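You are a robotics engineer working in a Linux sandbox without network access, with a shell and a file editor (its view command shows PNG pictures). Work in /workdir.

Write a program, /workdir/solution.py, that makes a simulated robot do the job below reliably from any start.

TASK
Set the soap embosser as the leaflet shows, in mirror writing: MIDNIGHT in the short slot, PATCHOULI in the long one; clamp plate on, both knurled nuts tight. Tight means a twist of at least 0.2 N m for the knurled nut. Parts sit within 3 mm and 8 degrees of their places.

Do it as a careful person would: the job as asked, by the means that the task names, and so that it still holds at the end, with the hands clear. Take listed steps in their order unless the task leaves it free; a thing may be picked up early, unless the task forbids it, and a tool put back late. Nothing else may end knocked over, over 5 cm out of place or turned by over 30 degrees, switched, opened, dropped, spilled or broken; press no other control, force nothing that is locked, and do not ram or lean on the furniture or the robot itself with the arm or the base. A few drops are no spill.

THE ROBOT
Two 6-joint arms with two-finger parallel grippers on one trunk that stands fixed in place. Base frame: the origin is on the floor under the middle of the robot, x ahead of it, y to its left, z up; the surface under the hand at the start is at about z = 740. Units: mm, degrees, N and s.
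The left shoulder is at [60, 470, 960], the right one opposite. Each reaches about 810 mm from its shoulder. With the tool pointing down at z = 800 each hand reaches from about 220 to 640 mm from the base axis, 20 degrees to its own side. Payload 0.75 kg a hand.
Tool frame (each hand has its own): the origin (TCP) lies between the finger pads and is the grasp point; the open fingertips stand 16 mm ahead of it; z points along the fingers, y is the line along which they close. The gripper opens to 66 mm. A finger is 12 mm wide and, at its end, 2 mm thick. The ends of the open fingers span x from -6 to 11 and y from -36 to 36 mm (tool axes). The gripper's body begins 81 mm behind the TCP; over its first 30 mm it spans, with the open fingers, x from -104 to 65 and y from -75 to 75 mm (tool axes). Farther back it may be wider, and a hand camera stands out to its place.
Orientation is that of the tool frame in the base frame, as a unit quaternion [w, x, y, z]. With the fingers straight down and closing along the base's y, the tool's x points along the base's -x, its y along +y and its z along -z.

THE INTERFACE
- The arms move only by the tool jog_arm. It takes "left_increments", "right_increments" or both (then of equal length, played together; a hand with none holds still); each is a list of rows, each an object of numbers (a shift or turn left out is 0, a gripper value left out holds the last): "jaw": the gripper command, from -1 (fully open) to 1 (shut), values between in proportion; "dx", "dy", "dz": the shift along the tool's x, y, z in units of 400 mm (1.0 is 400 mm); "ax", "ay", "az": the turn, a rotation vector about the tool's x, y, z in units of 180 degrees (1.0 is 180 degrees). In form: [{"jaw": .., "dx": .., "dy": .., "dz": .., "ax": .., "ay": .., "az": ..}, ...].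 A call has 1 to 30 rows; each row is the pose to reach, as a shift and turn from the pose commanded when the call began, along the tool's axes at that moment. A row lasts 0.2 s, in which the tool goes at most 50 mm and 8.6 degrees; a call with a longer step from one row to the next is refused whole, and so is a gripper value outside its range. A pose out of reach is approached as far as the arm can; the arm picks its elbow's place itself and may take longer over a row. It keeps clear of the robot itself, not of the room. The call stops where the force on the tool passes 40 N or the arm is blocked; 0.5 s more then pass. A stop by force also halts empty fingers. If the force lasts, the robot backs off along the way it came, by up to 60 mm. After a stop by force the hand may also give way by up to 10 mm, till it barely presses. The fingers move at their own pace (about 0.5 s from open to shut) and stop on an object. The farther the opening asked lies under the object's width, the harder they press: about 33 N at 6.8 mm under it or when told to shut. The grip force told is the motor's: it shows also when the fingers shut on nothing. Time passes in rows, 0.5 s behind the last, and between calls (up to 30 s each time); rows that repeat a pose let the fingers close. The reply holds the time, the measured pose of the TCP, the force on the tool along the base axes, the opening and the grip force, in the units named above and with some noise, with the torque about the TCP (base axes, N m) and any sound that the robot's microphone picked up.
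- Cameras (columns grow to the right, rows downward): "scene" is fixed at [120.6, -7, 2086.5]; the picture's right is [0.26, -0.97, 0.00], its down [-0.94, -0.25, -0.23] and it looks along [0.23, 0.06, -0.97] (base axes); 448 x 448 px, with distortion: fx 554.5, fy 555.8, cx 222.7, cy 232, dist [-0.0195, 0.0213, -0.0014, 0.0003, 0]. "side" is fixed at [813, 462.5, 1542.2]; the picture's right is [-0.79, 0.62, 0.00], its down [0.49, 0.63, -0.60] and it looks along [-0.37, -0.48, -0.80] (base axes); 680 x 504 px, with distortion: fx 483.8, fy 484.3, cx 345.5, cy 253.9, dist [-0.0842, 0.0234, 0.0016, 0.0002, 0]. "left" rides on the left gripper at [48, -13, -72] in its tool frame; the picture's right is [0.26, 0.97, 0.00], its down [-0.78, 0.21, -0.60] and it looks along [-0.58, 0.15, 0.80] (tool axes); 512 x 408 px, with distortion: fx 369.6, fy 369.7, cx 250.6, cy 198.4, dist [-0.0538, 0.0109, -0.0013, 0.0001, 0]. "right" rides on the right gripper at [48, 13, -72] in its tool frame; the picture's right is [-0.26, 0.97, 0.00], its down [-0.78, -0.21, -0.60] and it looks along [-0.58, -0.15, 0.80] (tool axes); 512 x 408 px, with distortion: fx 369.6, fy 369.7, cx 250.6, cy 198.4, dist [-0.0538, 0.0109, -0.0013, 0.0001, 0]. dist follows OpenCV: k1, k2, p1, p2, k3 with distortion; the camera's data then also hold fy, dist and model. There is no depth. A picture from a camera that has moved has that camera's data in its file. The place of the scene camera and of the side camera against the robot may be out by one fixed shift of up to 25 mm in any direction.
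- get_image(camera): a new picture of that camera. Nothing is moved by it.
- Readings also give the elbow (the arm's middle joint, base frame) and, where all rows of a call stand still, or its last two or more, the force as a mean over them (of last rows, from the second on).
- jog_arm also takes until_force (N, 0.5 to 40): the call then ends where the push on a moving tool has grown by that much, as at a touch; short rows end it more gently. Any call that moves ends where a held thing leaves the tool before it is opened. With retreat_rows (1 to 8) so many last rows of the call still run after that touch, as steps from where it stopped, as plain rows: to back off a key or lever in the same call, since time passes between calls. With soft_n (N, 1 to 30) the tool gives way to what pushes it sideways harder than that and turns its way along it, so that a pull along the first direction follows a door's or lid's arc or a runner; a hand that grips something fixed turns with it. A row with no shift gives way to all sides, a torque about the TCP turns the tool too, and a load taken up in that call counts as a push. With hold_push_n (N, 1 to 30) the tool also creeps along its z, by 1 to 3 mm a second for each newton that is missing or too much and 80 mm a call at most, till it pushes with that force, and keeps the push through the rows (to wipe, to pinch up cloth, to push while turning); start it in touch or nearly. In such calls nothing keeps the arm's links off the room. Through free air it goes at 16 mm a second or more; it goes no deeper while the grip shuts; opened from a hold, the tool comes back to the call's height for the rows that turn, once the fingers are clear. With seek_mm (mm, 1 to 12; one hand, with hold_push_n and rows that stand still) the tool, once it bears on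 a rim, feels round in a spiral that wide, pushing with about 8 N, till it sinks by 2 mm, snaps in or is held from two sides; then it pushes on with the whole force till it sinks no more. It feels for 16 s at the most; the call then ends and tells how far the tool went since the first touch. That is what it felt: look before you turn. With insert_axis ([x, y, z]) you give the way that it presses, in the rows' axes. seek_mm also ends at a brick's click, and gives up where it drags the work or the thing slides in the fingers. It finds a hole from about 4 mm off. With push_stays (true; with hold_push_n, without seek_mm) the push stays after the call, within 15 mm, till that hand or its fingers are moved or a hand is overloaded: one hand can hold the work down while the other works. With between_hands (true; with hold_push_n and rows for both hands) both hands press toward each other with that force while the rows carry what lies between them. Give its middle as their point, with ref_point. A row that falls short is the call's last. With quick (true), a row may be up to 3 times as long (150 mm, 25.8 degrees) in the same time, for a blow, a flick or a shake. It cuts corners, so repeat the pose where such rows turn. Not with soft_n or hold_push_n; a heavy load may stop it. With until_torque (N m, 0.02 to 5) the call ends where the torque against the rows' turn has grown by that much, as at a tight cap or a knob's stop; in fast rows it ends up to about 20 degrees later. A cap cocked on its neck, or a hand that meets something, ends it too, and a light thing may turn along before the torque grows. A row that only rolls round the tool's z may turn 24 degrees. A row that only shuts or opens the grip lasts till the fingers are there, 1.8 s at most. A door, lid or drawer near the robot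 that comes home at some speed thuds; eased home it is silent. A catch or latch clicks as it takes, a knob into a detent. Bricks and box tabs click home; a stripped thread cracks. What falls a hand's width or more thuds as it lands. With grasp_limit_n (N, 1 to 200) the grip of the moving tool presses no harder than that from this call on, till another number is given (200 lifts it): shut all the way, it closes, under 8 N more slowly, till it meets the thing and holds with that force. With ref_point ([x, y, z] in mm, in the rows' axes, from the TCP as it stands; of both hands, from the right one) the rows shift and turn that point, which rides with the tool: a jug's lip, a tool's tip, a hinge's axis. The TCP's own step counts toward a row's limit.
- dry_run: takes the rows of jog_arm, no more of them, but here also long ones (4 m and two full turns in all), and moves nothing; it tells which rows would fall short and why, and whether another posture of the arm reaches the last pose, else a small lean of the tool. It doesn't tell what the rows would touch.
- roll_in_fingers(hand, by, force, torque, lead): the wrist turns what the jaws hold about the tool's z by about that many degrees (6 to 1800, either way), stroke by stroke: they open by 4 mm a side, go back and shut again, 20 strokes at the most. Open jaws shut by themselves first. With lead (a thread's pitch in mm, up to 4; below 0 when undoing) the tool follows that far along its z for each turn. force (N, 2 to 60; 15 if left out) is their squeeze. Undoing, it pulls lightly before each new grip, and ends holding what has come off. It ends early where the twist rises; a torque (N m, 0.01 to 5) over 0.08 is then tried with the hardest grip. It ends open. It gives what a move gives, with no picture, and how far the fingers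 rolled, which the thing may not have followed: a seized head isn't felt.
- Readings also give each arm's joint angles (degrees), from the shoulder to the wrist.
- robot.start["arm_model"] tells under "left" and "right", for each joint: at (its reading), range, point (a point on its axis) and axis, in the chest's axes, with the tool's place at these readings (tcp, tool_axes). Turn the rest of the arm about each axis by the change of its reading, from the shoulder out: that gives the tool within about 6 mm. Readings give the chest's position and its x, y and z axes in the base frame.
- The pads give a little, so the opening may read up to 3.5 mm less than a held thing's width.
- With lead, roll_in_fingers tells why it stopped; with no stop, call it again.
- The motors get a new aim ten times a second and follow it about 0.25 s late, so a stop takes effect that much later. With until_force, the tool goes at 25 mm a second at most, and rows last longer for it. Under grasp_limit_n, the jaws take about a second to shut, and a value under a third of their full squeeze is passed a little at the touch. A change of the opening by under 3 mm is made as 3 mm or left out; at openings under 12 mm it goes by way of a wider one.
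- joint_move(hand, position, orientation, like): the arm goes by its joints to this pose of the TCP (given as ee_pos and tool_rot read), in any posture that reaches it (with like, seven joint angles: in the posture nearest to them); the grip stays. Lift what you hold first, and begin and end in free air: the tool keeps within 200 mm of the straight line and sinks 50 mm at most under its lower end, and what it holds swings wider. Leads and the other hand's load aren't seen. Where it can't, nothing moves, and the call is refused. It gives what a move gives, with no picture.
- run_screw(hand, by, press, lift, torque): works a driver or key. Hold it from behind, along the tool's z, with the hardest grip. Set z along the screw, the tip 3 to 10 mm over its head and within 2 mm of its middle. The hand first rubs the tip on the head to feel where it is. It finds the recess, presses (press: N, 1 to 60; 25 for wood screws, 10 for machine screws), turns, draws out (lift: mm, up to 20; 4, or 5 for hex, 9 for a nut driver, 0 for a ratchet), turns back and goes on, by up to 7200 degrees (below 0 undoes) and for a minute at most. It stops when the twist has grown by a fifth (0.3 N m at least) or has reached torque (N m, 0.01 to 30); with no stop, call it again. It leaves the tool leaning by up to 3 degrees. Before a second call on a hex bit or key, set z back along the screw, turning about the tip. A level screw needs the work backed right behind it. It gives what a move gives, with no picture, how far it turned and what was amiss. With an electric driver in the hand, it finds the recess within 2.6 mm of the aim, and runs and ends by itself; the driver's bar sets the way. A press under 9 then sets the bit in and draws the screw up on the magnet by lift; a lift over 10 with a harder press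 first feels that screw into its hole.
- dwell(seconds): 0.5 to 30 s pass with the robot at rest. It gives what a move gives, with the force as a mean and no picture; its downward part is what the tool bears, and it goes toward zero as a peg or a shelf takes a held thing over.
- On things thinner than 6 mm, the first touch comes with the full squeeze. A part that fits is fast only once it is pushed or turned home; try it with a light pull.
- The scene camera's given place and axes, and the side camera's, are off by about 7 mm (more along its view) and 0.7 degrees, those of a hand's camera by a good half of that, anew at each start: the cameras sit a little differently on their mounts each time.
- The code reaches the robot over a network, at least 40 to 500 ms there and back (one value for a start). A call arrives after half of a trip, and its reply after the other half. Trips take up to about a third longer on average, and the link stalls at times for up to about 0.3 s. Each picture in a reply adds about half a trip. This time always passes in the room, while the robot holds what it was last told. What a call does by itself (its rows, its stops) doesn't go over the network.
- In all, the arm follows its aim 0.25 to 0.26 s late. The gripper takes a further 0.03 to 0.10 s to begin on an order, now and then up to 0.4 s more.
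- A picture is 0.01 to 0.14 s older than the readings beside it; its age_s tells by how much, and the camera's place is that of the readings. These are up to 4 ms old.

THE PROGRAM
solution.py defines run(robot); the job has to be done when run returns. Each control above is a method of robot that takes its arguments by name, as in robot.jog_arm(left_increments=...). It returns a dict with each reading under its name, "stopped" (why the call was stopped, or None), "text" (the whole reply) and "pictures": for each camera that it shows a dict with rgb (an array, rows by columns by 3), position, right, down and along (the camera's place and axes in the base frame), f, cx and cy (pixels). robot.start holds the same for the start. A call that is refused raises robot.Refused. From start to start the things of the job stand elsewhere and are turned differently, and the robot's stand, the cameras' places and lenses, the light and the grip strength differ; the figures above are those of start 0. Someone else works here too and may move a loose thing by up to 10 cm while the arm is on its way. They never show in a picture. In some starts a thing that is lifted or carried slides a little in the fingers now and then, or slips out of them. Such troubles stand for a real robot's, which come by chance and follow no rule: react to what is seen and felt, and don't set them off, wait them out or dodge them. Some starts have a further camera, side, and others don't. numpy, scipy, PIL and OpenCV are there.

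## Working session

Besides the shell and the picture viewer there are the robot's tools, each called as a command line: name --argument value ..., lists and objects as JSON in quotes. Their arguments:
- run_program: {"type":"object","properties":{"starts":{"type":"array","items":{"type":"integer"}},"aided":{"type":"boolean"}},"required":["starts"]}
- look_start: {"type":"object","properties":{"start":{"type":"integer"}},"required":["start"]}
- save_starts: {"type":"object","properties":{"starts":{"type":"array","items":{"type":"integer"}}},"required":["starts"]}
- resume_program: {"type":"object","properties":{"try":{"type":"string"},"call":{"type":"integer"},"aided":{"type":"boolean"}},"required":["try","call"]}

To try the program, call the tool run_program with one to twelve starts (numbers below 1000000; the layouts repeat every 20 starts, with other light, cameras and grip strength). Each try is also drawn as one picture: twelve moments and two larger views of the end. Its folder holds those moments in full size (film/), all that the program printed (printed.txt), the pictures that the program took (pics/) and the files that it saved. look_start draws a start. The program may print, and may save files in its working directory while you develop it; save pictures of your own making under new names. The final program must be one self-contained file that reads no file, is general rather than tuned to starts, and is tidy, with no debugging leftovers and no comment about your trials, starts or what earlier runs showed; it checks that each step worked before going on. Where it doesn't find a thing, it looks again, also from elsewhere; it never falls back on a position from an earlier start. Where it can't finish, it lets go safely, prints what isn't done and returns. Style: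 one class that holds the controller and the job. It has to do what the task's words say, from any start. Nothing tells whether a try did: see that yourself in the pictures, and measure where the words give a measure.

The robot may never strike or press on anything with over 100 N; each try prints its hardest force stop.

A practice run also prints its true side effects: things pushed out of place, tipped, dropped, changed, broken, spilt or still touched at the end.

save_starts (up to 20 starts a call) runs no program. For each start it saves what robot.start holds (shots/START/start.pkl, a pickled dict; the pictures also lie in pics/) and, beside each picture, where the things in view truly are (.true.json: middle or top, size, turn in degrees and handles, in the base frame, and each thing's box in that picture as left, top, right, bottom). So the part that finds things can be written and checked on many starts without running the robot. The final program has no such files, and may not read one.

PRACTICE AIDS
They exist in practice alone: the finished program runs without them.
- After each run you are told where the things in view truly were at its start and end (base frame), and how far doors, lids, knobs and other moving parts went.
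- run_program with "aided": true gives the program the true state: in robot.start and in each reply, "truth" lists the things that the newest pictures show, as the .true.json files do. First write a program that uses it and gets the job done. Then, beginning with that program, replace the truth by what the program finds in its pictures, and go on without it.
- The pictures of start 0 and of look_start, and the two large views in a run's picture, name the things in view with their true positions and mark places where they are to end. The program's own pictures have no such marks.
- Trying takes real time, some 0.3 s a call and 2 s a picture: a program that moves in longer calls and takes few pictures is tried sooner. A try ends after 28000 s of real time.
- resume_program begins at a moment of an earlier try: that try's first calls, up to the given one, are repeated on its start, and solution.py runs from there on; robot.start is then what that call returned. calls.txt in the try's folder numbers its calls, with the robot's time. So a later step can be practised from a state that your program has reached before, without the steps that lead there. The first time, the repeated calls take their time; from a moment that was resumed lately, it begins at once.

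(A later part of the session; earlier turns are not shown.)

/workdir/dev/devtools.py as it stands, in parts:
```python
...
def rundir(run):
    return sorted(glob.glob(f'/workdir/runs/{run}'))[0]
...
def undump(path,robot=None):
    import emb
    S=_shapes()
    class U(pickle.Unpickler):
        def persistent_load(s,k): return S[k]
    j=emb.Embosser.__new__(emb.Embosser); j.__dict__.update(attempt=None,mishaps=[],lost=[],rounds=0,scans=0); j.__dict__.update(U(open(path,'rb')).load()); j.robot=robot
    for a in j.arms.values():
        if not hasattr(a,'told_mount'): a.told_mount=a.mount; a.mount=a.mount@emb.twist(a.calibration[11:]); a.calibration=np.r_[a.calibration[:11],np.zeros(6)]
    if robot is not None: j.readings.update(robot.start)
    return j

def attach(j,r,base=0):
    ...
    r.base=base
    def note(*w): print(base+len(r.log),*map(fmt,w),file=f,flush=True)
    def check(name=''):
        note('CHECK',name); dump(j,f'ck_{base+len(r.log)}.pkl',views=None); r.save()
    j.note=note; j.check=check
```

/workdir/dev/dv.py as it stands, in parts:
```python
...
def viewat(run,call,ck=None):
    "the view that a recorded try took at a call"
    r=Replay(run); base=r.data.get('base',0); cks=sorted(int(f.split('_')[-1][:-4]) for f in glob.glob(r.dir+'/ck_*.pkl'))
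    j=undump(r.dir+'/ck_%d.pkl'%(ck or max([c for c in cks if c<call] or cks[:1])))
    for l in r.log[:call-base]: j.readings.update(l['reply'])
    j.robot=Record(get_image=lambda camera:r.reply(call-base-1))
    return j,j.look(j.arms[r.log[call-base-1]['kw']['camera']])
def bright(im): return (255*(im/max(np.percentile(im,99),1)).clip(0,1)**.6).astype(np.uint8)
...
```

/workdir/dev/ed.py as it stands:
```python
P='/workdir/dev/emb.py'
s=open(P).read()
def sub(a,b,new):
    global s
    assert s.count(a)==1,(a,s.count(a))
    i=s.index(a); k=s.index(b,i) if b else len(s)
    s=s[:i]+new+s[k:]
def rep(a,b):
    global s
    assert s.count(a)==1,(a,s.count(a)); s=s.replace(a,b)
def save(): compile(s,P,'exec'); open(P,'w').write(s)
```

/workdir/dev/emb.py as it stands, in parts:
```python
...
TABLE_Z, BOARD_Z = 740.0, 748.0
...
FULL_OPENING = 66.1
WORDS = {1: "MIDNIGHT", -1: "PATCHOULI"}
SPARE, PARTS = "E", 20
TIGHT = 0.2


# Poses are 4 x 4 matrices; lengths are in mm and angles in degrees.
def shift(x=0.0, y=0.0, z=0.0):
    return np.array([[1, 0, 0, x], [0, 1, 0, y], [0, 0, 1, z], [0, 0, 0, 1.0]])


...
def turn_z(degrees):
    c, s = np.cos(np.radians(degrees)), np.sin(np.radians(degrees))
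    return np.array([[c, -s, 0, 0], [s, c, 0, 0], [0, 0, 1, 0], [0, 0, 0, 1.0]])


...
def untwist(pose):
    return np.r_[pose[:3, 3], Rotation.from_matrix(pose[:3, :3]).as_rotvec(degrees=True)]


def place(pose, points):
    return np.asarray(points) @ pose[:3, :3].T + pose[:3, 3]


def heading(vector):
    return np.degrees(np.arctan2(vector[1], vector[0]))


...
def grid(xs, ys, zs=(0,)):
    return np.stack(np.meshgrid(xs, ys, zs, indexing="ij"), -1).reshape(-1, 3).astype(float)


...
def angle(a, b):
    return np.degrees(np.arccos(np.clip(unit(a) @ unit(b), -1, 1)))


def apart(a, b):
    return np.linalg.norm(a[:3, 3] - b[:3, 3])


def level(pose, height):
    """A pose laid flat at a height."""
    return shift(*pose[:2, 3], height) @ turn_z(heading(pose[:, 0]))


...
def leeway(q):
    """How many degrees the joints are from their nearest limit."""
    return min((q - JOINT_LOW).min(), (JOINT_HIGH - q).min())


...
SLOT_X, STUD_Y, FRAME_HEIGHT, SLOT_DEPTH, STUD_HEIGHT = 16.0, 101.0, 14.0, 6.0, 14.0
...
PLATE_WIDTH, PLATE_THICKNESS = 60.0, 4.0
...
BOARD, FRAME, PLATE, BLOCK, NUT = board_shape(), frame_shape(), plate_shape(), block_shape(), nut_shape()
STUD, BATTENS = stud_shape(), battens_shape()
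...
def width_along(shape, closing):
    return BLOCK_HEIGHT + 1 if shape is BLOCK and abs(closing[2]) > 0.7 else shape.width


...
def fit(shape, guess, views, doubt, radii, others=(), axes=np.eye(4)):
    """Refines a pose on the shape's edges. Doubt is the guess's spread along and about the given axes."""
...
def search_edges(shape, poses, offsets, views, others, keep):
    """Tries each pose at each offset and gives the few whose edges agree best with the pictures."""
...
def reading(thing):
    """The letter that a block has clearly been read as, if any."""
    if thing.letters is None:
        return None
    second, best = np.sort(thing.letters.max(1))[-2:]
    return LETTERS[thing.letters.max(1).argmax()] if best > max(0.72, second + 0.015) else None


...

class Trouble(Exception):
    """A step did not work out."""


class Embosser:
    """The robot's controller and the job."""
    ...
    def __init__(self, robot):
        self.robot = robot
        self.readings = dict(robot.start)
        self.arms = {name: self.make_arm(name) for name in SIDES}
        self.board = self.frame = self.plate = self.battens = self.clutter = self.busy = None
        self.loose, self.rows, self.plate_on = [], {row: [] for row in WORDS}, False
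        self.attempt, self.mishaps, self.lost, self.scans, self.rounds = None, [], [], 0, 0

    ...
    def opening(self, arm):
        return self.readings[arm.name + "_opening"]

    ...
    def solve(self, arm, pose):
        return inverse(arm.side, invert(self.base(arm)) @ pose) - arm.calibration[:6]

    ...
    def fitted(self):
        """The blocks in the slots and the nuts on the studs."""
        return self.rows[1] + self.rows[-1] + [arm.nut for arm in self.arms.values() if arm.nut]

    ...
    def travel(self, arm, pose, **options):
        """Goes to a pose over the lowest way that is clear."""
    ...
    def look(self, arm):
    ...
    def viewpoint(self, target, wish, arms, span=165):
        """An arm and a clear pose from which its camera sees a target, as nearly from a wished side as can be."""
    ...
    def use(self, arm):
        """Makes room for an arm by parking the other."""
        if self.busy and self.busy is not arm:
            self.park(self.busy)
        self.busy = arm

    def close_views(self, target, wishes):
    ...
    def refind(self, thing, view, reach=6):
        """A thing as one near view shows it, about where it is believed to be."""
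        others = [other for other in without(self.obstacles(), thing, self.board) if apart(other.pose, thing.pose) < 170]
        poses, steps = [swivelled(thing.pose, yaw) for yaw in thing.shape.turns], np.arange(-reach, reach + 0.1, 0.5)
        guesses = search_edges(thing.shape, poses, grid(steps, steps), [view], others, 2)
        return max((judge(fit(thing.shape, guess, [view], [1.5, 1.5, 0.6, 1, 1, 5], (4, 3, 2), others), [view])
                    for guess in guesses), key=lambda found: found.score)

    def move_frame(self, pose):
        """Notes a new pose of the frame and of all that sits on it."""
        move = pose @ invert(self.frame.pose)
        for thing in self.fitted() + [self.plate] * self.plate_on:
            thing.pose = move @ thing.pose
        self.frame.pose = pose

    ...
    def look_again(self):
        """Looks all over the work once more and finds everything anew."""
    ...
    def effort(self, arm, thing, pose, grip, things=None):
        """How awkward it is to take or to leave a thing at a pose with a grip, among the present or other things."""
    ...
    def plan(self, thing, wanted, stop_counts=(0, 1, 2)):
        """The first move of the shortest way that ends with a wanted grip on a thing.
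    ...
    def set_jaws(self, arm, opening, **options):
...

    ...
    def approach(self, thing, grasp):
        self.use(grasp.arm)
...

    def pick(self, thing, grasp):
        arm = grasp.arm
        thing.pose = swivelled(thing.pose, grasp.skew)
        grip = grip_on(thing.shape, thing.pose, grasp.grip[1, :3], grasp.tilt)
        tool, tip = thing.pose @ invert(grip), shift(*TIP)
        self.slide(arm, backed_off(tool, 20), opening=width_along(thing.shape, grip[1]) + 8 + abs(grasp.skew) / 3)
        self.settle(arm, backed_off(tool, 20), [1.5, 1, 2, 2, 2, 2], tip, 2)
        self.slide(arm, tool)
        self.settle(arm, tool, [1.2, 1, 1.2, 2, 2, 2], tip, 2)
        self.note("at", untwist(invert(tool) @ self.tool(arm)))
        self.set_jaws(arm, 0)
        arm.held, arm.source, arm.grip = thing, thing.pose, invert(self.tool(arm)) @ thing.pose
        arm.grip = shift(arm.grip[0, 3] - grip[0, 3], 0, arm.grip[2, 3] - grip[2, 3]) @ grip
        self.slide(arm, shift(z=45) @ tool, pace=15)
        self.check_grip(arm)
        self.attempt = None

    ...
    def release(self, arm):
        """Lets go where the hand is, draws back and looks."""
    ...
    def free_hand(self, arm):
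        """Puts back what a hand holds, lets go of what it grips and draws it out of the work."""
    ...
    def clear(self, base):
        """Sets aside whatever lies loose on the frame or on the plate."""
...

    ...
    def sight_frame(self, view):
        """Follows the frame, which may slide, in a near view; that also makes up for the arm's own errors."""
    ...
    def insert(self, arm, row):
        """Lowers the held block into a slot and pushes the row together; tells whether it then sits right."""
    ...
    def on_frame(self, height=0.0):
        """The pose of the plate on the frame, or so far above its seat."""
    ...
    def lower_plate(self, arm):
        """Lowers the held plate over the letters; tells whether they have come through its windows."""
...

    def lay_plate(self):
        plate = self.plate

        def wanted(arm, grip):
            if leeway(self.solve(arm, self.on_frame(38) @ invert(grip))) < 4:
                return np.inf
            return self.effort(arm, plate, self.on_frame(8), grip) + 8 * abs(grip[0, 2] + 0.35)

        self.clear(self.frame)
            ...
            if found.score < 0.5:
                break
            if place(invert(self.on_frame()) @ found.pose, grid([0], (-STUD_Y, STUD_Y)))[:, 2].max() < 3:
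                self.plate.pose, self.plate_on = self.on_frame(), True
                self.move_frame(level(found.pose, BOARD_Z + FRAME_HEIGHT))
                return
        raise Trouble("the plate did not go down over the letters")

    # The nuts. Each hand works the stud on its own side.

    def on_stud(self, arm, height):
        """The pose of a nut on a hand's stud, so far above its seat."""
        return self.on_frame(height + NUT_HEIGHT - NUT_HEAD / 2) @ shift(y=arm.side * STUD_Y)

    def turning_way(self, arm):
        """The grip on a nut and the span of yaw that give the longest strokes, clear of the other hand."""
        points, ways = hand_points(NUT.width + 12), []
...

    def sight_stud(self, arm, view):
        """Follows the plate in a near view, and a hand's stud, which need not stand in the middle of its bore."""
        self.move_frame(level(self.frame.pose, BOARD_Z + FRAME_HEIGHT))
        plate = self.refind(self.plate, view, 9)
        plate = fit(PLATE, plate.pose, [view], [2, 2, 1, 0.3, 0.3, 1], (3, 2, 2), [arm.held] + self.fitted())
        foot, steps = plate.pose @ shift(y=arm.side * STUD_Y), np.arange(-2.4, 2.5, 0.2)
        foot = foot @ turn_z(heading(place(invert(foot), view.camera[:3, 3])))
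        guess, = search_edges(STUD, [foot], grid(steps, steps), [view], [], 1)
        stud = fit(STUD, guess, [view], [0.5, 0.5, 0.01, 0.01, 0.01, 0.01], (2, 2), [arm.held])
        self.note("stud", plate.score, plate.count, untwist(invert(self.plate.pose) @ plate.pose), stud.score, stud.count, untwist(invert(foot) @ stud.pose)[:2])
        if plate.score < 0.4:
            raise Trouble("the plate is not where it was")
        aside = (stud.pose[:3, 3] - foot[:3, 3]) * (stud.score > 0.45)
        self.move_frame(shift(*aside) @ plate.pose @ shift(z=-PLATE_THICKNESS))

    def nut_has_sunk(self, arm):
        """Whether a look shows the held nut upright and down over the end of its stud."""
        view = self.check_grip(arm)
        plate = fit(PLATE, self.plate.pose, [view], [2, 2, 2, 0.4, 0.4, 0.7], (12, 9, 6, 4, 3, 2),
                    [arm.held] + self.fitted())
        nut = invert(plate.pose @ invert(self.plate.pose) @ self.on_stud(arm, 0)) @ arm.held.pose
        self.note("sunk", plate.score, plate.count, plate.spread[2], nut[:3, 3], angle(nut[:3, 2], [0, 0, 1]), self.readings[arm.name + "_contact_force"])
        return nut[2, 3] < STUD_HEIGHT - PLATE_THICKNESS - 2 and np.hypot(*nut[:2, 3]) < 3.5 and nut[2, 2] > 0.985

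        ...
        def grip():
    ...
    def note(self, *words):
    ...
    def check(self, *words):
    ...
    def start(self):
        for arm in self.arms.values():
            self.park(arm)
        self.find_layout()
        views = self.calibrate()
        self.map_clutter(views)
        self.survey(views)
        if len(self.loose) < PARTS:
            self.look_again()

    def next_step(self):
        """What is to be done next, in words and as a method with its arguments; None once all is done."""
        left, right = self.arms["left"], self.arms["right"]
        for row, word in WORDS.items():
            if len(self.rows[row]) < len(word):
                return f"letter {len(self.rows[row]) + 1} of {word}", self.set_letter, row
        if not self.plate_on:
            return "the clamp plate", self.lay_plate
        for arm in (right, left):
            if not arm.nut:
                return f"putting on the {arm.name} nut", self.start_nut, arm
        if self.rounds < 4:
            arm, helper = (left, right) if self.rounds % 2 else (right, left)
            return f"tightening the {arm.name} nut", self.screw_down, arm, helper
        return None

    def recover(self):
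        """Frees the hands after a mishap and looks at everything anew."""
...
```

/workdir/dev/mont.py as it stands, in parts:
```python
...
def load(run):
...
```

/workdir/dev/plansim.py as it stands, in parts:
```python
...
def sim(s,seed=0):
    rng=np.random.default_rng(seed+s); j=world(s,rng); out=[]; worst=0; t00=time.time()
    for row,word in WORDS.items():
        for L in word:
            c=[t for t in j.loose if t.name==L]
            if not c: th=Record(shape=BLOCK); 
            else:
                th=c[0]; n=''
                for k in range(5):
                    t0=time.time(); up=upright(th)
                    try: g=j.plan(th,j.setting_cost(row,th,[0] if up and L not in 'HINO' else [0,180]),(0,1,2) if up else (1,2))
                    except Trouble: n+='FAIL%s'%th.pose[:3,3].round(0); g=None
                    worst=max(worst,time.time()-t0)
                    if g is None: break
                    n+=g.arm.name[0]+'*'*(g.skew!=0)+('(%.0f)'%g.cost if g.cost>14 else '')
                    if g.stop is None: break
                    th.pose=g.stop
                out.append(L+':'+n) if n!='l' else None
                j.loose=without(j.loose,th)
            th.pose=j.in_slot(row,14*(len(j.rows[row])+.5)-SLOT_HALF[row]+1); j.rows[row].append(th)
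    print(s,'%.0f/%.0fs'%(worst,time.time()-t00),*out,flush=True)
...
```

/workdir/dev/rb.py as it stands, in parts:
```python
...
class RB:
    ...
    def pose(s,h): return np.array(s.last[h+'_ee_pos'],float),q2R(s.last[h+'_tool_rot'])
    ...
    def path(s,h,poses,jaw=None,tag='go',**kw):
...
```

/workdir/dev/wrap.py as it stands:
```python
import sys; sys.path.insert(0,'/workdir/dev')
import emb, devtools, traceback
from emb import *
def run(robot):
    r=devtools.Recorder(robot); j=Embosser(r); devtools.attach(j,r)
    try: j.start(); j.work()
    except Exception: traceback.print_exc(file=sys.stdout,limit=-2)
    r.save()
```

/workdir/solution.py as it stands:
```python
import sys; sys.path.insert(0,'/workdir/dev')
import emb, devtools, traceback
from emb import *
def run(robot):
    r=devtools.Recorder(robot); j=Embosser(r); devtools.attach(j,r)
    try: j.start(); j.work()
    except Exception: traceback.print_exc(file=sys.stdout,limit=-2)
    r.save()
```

View /workdir/v/a.png

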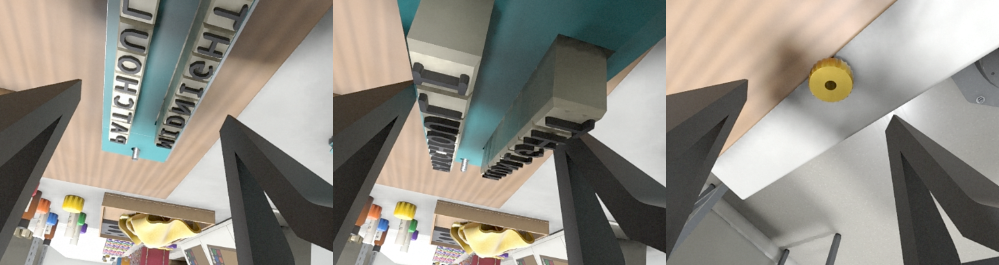

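```bash
cd /workdir && export OMP_NUM_THREADS=1; awk '$1>=620 && $1<=641 || $1>=725 && $1<=735' runs/023_start17/notes.txt | cut -c1-120; grep -h "laid" runs/023_*/notes.txt runs/016_*/notes.txt | cut -c1-100; cat > t.py <<'E'
import sys; sys.path.insert(0,'/workdir/dev')
from dv import *
run='023_start17'
ims=[]
for c in (639,641):
    jj,v=viewat(run,c); ims.append(cv2.resize(bright(v.image[:300,100:420,::-1]),None,fx=1.5,fy=1.5))
cv2.imwrite('v/a.png',np.hstack(ims))
E
python t.py
```

```text
620 confirm 0.95 242 None [0.5 0.1 0.0 0.1 -0.0 -0.0]
624 at [0.3 -0.5 -0.5 -0.0 0.4 0.1]
627 grip 59.50 0.90 256 [-1.0 -0.0 0.2 -0.2 -0.4 -0.1]
629 grip 59.50 0.86 256 [-0.0 -0.0 0.0 -0.1 -0.0 0.0]
633 over (0, 0) [0.2 0.4 26.0 0.1 0.3 0.3]
634 down 14 [-1.0 0.6 13.3 0.2 0.6 0.5] [-0.7, 0.0, 0.8]
635 down 4.49 [-2.0 1.7 4.1 0.3 0.5 0.3] [-4.9, 3.4, 2.4]
639 laid 0.67 171 [-1.3 1.4 2.7 1.3 0.0 -0.1] [0.1 1.1 0.2 0.3 0.5 0.1]
639 plate left 20 11.17
641 confirm 0.68 164 None [0.2 0.2 -0.2 -0.0 0.0 0.1]
728 laid 0.91 148 [-1.2 0.8 0.6 -0.2 0.0 0.2] [0.1 0.6 0.2 0.3 0.5 0.1]
728 CHECK putting on the right nut
728 way right 90.00 0.00 -0.56
728 plan left 0 1.82 True 1.00
730 confirm 0.67 51 None [-0.2 0.2 -0.1 0.1 0.1 0.0]
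732 at [0.2 0.4 0.0 -0.3 0.2 0.2]
735 grip 24.80 0.62 42 [-0.0 -0.2 0.3 -0.0 1.1 0.0]
783 laid 0.91 156 [0.7 0.4 -0.6 0.1 0.0 -0.0] [0.1 0.8 0.3 0.2 0.4 0.1]
693 laid 0.85 139 [-0.3 -0.5 -0.4 0.0 -0.3 0.0] [0.1 0.9 0.2 0.2 0.5 0.1]
639 laid 0.67 171 [-1.3 1.4 2.7 1.3 0.0 -0.1] [0.1 1.1 0.2 0.3 0.5 0.1]
728 laid 0.91 148 [-1.2 0.8 0.6 -0.2 0.0 0.2] [0.1 0.6 0.2 0.3 0.5 0.1]
826 laid 0.74 161 [-0.0 -1.5 -0.6 0.3 0.3 -0.2] [0.1 0.9 0.3 0.3 0.5 0.1]
786 laid 0.67 162 [-0.9 1.9 2.5 1.3 0.2 -0.2] [0.1 1.2 0.3 0.3 0.5 0.1]
812 laid 0.86 217 [0.0 -2.8 13.4 -0.1 0.2 0.2] [0.1 1.0 0.2 0.3 0.4 0.1]
830 laid 0.73 152 [-1.1 -0.4 0.9 1.0 0.3 0.1] [0.1 1.0 0.2 0.3 0.5 0.1]
709 laid 0.84 123 [-2.6 1.7 1.2 0.9 0.0 -0.1] [0.1 1.2 0.4 0.3 0.5 0.1]
760 laid 0.91 85 [0.5 -1.0 -0.6 0.1 -0.0 0.0] [0.1 1.1 0.4 0.3 0.6 0.1]
806 laid 0.79 113 [1.3 -0.7 2.0 -1.0 0.3 0.1] [0.1 1.0 0.3 0.3 0.5 0.1]
832 laid 0.77 111 [-0.5 0.7 -2.9 1.4 0.2 0.2] [0.1 1.0 0.4 0.4 0.6 0.1]
```

View /workdir/v/a.png

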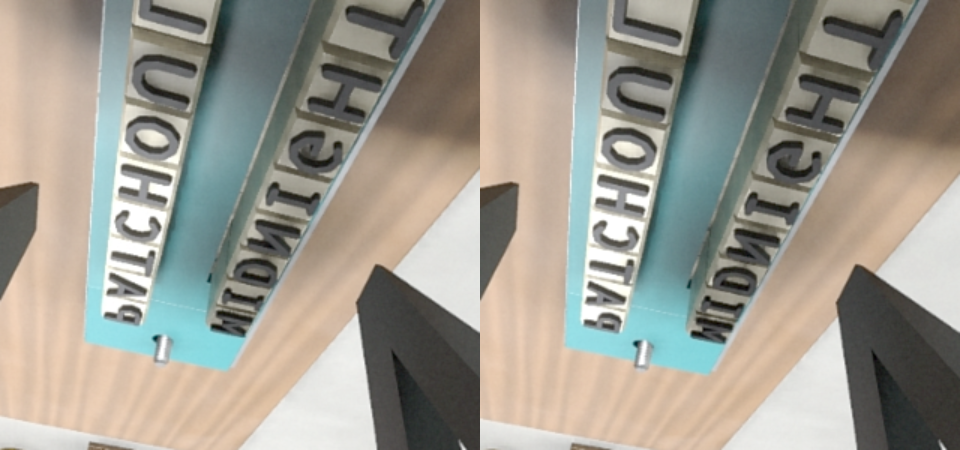

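```bash
cd /workdir && sed -n '/    def align/,/    def calibrate/p; /    def viewpoint/,/    def inspect/p; /    def refind/,/# Planning how/p' dev/emb.py | grep -v "self.note("
```

```text
    def align(self, view):
        """Corrects a view's camera by the edges of board, frame and plate; tells whether they agree with it."""
        things, points, tangents = [self.board, self.frame, self.plate], [], []
        wrist = view.camera @ invert(self.mount(view.arm)) @ shift(z=-HAND_LENGTH)
        for thing in things:
            seen = visible(view, place(thing.pose, thing.shape.points), things + self.fitted())
            local = invert(wrist) @ thing.pose
            points.append(place(local, thing.shape.points[seen]))
            tangents.append(thing.shape.tangents[seen] @ local[:3, :3].T)
        scene = Record(points=np.vstack(points), tangents=np.vstack(tangents), solids=[])
        if len(scene.points) < 15:
            return True
        found = max((fit(scene, wrist, [view], [1, 1, 1, 0.3, 0.3, 0.3], radii)
                     for radii in ((12, 9, 6, 4, 3, 2), (6, 4, 3, 2), (3, 2))), key=lambda found: found.score)
        view.camera = wrist @ invert(found.pose) @ view.camera
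        return found.score > 0.5

    def calibrate(self):
    def viewpoint(self, target, wish, arms, span=165):
        """An arm and a clear pose from which its camera sees a target, as nearly from a wished side as can be."""
        options = []
        for arm in arms:
            here = self.joints(arm)
            for yaw, tilt, _ in grid(range(0, 360, 15), range(-40, 31, 10)):
                pose = pointing(yaw, tilt)
                camera = pose @ self.mount(arm)
                pose[:3, 3] = target - camera[:3, 3] - span * camera[:3, 2]
                q = self.solve(arm, pose)
                if leeway(q) > 3:
                    effort = abs(q - here).max() / 15 if arm is self.busy else 15
                    options.append([angle(-camera[:3, 2], wish) + effort, arm, pose])
        for _, arm, pose in sorted(options, key=lambda option: option[0]):
            if self.crowding(place(pose, hand_points(FULL_OPENING)), self.obstacles(), 12) < 2:
                return arm, pose
        return None, None

    def use(self, arm):
        """Makes room for an arm by parking the other."""
        if self.busy and self.busy is not arm:
            self.park(self.busy)
        self.busy = arm

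    def close_views(self, target, wishes):
        views = []
        for wish in wishes:
            arm, pose = self.viewpoint(target, wish, self.arms.values())
            if arm:
                self.use(arm)
                self.travel(arm, pose, opening=FULL_OPENING)
                views.append(self.look(arm))
                self.align(views[-1])
        return views

    def inspect(self, thing, views):
    def refind(self, thing, view, reach=6):
        """A thing as one near view shows it, about where it is believed to be."""
        others = [other for other in without(self.obstacles(), thing, self.board) if apart(other.pose, thing.pose) < 170]
        poses, steps = [swivelled(thing.pose, yaw) for yaw in thing.shape.turns], np.arange(-reach, reach + 0.1, 0.5)
        guesses = search_edges(thing.shape, poses, grid(steps, steps), [view], others, 2)
        return max((judge(fit(thing.shape, guess, [view], [1.5, 1.5, 0.6, 1, 1, 5], (4, 3, 2), others), [view])
                    for guess in guesses), key=lambda found: found.score)

    def move_frame(self, pose):
        """Notes a new pose of the frame and of all that sits on it."""
        move = pose @ invert(self.frame.pose)
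        for thing in self.fitted() + [self.plate] * self.plate_on:
            thing.pose = move @ thing.pose
        self.frame.pose = pose

    def relocate(self, thing, views, heights, freedom):
        """Board, frame or plate as the views show it: where it was, or else where its colours lead."""
        others = without([self.frame, self.plate], thing) + self.fitted()
        guesses = [thing.pose] + [search_face(views, thing.shape, level(thing.pose, height), 130, range(-44, 45, 2))
                                  for height in heights]
        doubt = [6, 6, 2 * freedom, freedom, freedom, 3]
        return max((fit(thing.shape, level(guess, guess[2, 3] if freedom > 1 else heights[0]), views, doubt,
                        (14, 10, 7, 5, 3, 2), others) for guess in guesses), key=lambda found: found.score).pose

    def look_again(self):
        """Looks all over the work once more and finds everything anew."""
        views, self.scans = [], self.scans + 1
        for arm in self.arms.values():
            self.use(arm)
            views += self.scan(arm, views)
        board = self.relocate(self.board, views, [BOARD_Z], 0.01)
        self.battens.pose, self.board.pose = board @ invert(self.board.pose) @ self.battens.pose, board
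        if self.plate_on:
            plate = self.relocate(self.plate, views, [BOARD_Z + FRAME_HEIGHT + PLATE_THICKNESS], 0.01)
            self.move_frame(plate @ shift(z=-PLATE_THICKNESS))
        else:
            self.plate.pose = self.relocate(self.plate, views, BOARD_Z + np.array([6, 18, 34]), 5)
            self.move_frame(self.relocate(self.frame, views, [BOARD_Z + FRAME_HEIGHT], 0.01))
        aligned = [view for view in views if self.align(view)]
        views = aligned if len(aligned) > 0.7 * len(views) else views
        for arm in self.arms.values():
            if arm.nut and not self.stays_on(arm, views):
                arm.nut = None
        for row, blocks in self.rows.items():
            for index in range(0 if self.plate_on else len(blocks)):
                if not self.stays_set(row, index, views):
                    self.loose += blocks[index:]
                    del blocks[index:]
                    break
        self.survey(views)

    # Planning how to take a thing.
```

```bash
cd /workdir && export OMP_NUM_THREADS=1; grep -h " stud " runs/017_*/notes.txt runs/023_*/notes.txt | sed 's/\[[^]]*\]//g' | awk '{printf "%s/%s ", $3,$5}' | fold -w 200 | head -5; cat > e.py <<'E'
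import sys; sys.path.insert(0,'/workdir/dev')
from ed import rep,sub,save
rep('''        self.set_jaws(arm, 0)
        arm.held, arm.source''','''        self.set_jaws(arm, 0)
        if not -5 < self.opening(arm) - width_along(thing.shape, grip[1]) < 2.5:
            raise Trouble("the fingers did not close on it")
        arm.held, arm.source''')
sub("    def lay_plate(self):","    # The nuts. Each hand",'''    def find_stud(self, side, view, others):
        """The seated plate and one of the studs, which need not stand in the middle of its bore, in a near view."""
        plate = self.refind(Record(shape=PLATE, pose=self.on_frame()), view, 9)
        plate = fit(PLATE, plate.pose, [view], [2, 2, 1, 0.3, 0.3, 1], (3, 2, 2), others)
        foot, steps = plate.pose @ shift(y=side * STUD_Y), np.arange(-2.4, 2.5, 0.2)
        foot = foot @ turn_z(heading(place(invert(foot), view.camera[:3, 3])))
        guess, = search_edges(STUD, [foot], grid(steps, steps), [view], [], 1)
        stud = fit(STUD, guess, [view], [0.5, 0.5, 0.01, 0.01, 0.01, 0.01], (2, 2), others)
        stud.aside = stud.pose[:3, 3] - foot[:3, 3]
        self.note("stud", plate.score, plate.count, untwist(invert(self.on_frame()) @ plate.pose), stud.score, stud.count, stud.aside[:2])
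        return plate, stud

    def stud_stands_out(self, side):
        """Whether a close look from one side or another shows a stud standing out of the plate."""
        foot = place(self.on_frame(), [0, side * STUD_Y, 0])
        return any(self.find_stud(side, view, self.fitted())[1].score > 0.6
                   for wish in ((-0.8, 0, 1), (-0.4, 0.7 * side, 1)) for view in self.close_views(foot, [wish]))

    def lay_plate(self):
        plate = self.plate

        def wanted(arm, grip):
            if leeway(self.solve(arm, self.on_frame(38) @ invert(grip))) < 4:
                return np.inf
            return self.effort(arm, plate, self.on_frame(8), grip) + 8 * abs(grip[0, 2] + 0.35)

        self.clear(self.frame)
        self.clear(plate)
        for tried in range(4):
            if apart(plate.pose, self.on_frame()) < 12 and all(map(self.stud_stands_out, (1, -1))):
                pose, plate.pose, self.plate_on = plate.pose, self.on_frame(), True
                self.move_frame(level(pose, BOARD_Z + FRAME_HEIGHT))
                return
            if tried == 3:
                break
            grasp = self.plan(plate, wanted, [0])
            self.note("plate", grasp.arm.name, grasp.tilt, grasp.cost)
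            if apart(plate.pose, self.frame.pose) > 40:
                self.use(grasp.arm)
                self.travel(grasp.arm, self.on_frame(38) @ invert(grasp.grip), opening=FULL_OPENING)
                self.sight_frame(self.look(grasp.arm))
            self.approach(plate, grasp)
            self.pick(plate, grasp)
            if not self.lower_plate(grasp.arm):
                break
            view, held = self.release(grasp.arm), plate.pose
            found = max((fit(PLATE, guess, [view], [2, 2, 4, 2, 2, 1], (10, 7, 5, 3, 2), self.fitted())
                         for guess in (self.on_frame(), held)), key=lambda found: found.score)
            plate.pose = found.pose
            self.note("laid", found.score, found.count, untwist(invert(self.on_frame()) @ found.pose), found.spread)
            if found.score < 0.5:
                break
        raise Trouble("the plate did not go down over the letters")

''')
sub("    def sight_stud(self, arm, view):","    def nut_has_sunk",'''    def sight_stud(self, arm, view):
        """Follows the plate and a hand's stud in a near view."""
        self.move_frame(level(self.frame.pose, BOARD_Z + FRAME_HEIGHT))
        plate, stud = self.find_stud(arm.side, view, [arm.held] + self.fitted())
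        if plate.score < 0.4:
            raise Trouble("the plate is not where it was")
        self.move_frame(shift(*stud.aside * (stud.score > 0.45)) @ plate.pose @ shift(z=-PLATE_THICKNESS))

''')
save()
E
python e.py; sed -n '/^def judge/,/^def upright/p; /^def without/,/^$/p' dev/emb.py
```

```text
0.82/0.93 0.83/0.92 0.92/0.90 0.91/0.93 0.91/0.90 0.91/0.94 0.77/0.86 0.87/0.83 0.77/0.86 0.71/0.84 0.72/0.83 0.84/0.80 0.84/0.79 0.81/0.91 0.83/0.94 0.56/0.94 0.52/0.86 0.78/0.92 0.84/0.83 0.84/0.89 
0.68/0.95 0.65/0.97 0.66/0.94 0.82/0.95 0.86/0.95 0.67/0.90 0.85/0.89 0.77/0.84 0.63/0.91 0.79/0.88 0.84/0.89 0.85/0.87 0.80/0.88 0.76/0.83 0.50/0.85 0.73/0.88 0.78/0.83 0.83/0.89 0.79/0.85 0.81/0.89 
0.82/0.84 0.82/0.86 0.84/0.84 0.73/0.83 0.88/0.82 0.85/0.81 0.58/0.49 0.84/0.85 0.81/0.83 0.79/0.84 0.78/0.93 0.78/0.90 0.79/0.93 0.69/0.92 0.72/0.85 0.82/0.83 0.66/0.88 0.63/0.91 0.71/0.88 0.73/0.83 
0.67/0.76 0.71/0.80 0.66/0.91 def without(things, *some):
    return [thing for thing in things if not any(thing is one for one in some)]

def judge(thing, views):
    """Reads a found thing's letter and rates, from 0 to 1, how sure it is to be what it seems."""
    thing.letters = read_letter(thing.pose, views) if thing.shape is BLOCK else None
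    likeness = tint(thing, views) / 0.6
    if thing.shape is BLOCK and upright(thing):
        likeness = 0.7 * min(1, likeness) if thing.letters is None else (thing.letters.max() - 0.25) / 0.6
    thing.merit = thing.score * min(1, likeness) * min(1, thing.count / 60)
    return thing


def upright(thing):
```

```bash
cd /workdir && export OMP_NUM_THREADS=1; cat > t.py <<'E'
import sys; sys.path.insert(0,'/workdir/dev')
from dv import *
for run,lo,hi,ck in (('023_start17',90,600,None),('023_start3',90,600,None),('023_start17',648,708,708),('023_start9',728,785,785)):
    d=pickle.load(open(rundir(run)+'/log.pkl','rb')); out=[]
    for i,l in enumerate(d['log']):
        if l['name']=='get_image' and lo<=i+1<=hi and l['kw']['camera']!='scene' and len(out)<10:
            p=l['reply']['pictures'][l['kw']['camera']]
            j=undump(f'runs/{run}/ck_%d.pkl'%(ck or min(int(f.split('_')[-1][:-4]) for f in glob.glob(f'runs/{run}/ck_*.pkl'))))
            for side in (1,-1):
                f=place(j.plate.pose,[0,side*STUD_Y,0]); w=f-p['position']
                if np.linalg.norm(w)<215 and angle(w,p['along'])<26 and 20<angle(w,[0,0,-1])<55:
                    _,v=viewat(run,i+1); j.frame.pose=level(j.plate.pose,j.plate.pose[2,3] if not ck else 766)@shift(z=-4)
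                    pl,st=j.find_stud(side,v,[]); out.append('%.0f:%.2f/%.2f'%(np.linalg.norm(w),pl.score,st.score))
    print(run,ck,*out)
E
python t.py
```

```text
023_start17 None 177:0.52/0.32 179:0.19/0.11 156:0.22/0.00 159:0.16/0.00 183:0.64/0.50 170:0.35/0.63 173:0.19/0.09 157:0.25/0.33 152:0.24/0.07 169:0.38/0.56
023_start3 None 191:0.00/0.00 192:0.18/0.06 159:0.24/0.00 187:0.00/0.00 193:0.25/0.00 184:0.00/0.00 185:0.19/0.00 170:0.37/0.56 174:0.11/0.11
023_start17 708
023_start9 785 208:0.28/0.14 206:0.17/0.00
```

```bash
cd /workdir && export OMP_NUM_THREADS=1; cat > e.py <<'E'
import sys; sys.path.insert(0,'/workdir/dev')
import ed
from ed import rep,sub,save
rep('''        return any(self.find_stud(side, view, self.fitted())[1].score > 0.6
                   for wish in ((-0.8, 0, 1), (-0.4, 0.7 * side, 1)) for view in self.close_views(foot, [wish]))''',
'''        sights = (self.find_stud(side, view, self.fitted())
                  for wish in ((-0.8, 0, 1), (-0.4, 0.7 * side, 1)) for view in self.close_views(foot, [wish], 140))
        return any(plate.score > 0.45 and stud.score > 0.62 for plate, stud in sights)''')
rep("def close_views(self, target, wishes):","def close_views(self, target, wishes, span=165):")
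rep("self.viewpoint(target, wish, self.arms.values())\n            if arm:\n                self.use(arm)\n                self.travel(arm, pose, opening=FULL_OPENING)\n                views.append","self.viewpoint(target, wish, self.arms.values(), span)\n            if arm:\n                self.use(arm)\n                self.travel(arm, pose, opening=FULL_OPENING)\n                views.append")
rep('''class Trouble(Exception):
    """A step did not work out."""


''','')
ed.s=ed.s.replace("raise Trouble(","raise RuntimeError(").replace("except Trouble","except RuntimeError")
rep("self.loose, self.rows, self.plate_on = [], {row: [] for row in WORDS}, False","self.loose, self.rows, self.surveyed, self.plate_on = [], {row: [] for row in WORDS}, False, False")
rep('''            self.look_again()

    def next_step''','''            self.look_again()
        self.surveyed = True

    def next_step''')
rep('''self.arms["left"], self.arms["right"]
        for row, word in WORDS.items():''','''self.arms["left"], self.arms["right"]
        if not self.surveyed:
            return "finding the parts", self.start
        for row, word in WORDS.items():''')
sub("        self.look_again()\n        self.note(\"found\"",None,'''        if self.surveyed:
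            self.look_again()
        self.note("found", *[reading(thing) or ("nut" if thing.shape is NUT else "?") for thing in self.loose])
        if len(self.loose) + len(self.fitted()) >= PARTS:
            self.lost = []

    def work(self):
        """Goes through the steps; one that goes wrong is tried again a few times."""
        failures, shaken = Counter(), False
        while self.next_step() and max(failures.values(), default=0) < 8:
            name = self.next_step()[0]
            try:
                if shaken:
                    self.recover()
                name, step, *arguments = self.next_step()
                self.check(name)
                step(*arguments)
                shaken = False
            except Exception as trouble:
                print(f"Trouble with {name}: {trouble}.")
                self.note("TROUBLE", trouble)
                self.check("trouble")
                failures[name], shaken = failures[name] + 1, True

    def finish(self):
        """Leaves both hands empty and clear of the work, and says what is not done."""
        for arm in self.arms.values():
            for _ in range(3):
                try:
                    self.free_hand(arm)
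                    break
                except Exception as trouble:
                    print(f"Trouble with clearing the {arm.name} hand: {trouble}.")
        undone = [f"{word[len(self.rows[row]):]} of {word}" for row, word in WORDS.items() if word[len(self.rows[row]):]]
        undone += ["the clamp plate"] * (not self.plate_on)
        undone += [f"the {arm.name} nut" for arm in self.arms.values() if not arm.nut]
        undone += ["tightening the nuts"] * (self.rounds < ROUNDS)
        print("Not done: " + ", ".join(undone) + "." if undone else "The embosser is set.")


def run(robot):
    embosser = Embosser(robot)
    embosser.work()
    embosser.finish()
''')
rep("if self.rounds < 4:","if self.rounds < ROUNDS:")
rep("TIGHT = 0.2\n","TIGHT = 0.2\nROUNDS = 4  # The nuts are tightened in turn, each of them twice.\n")
save()
E
python e.py; grep -n "Trouble\b" dev/emb.py | head; sed -i 's/j.__dict__.update(attempt=None,/j.__dict__.update(surveyed=True,attempt=None,/' dev/devtools.py; python - <<'E'
s=open('/workdir/dev/devtools.py').read()
s=s.replace("    def note(*w): print(","    def note(*w):\n        if w[0]=='TROUBLE' and not isinstance(w[1],RuntimeError): traceback.print_exc(file=sys.stdout,limit=-2)\n        print(")
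open('/workdir/dev/devtools.py','w').write(s)
s=open('/workdir/dev/wrap.py').read().replace("j.start(); j.work()","j.work(); j.finish()")
open('/workdir/dev/wrap.py','w').write(s)
E
cp dev/wrap.py solution.py; python -c "import sys; sys.path.insert(0,'dev'); import emb,devtools; print('ok')"; python -m pyflakes dev/emb.py 2>&1 | head
```

```text
1973:                print(f"Trouble with {name}: {trouble}.")
1986:                    print(f"Trouble with clearing the {arm.name} hand: {trouble}.")
ok
python3.13: No module named pyflakes
```

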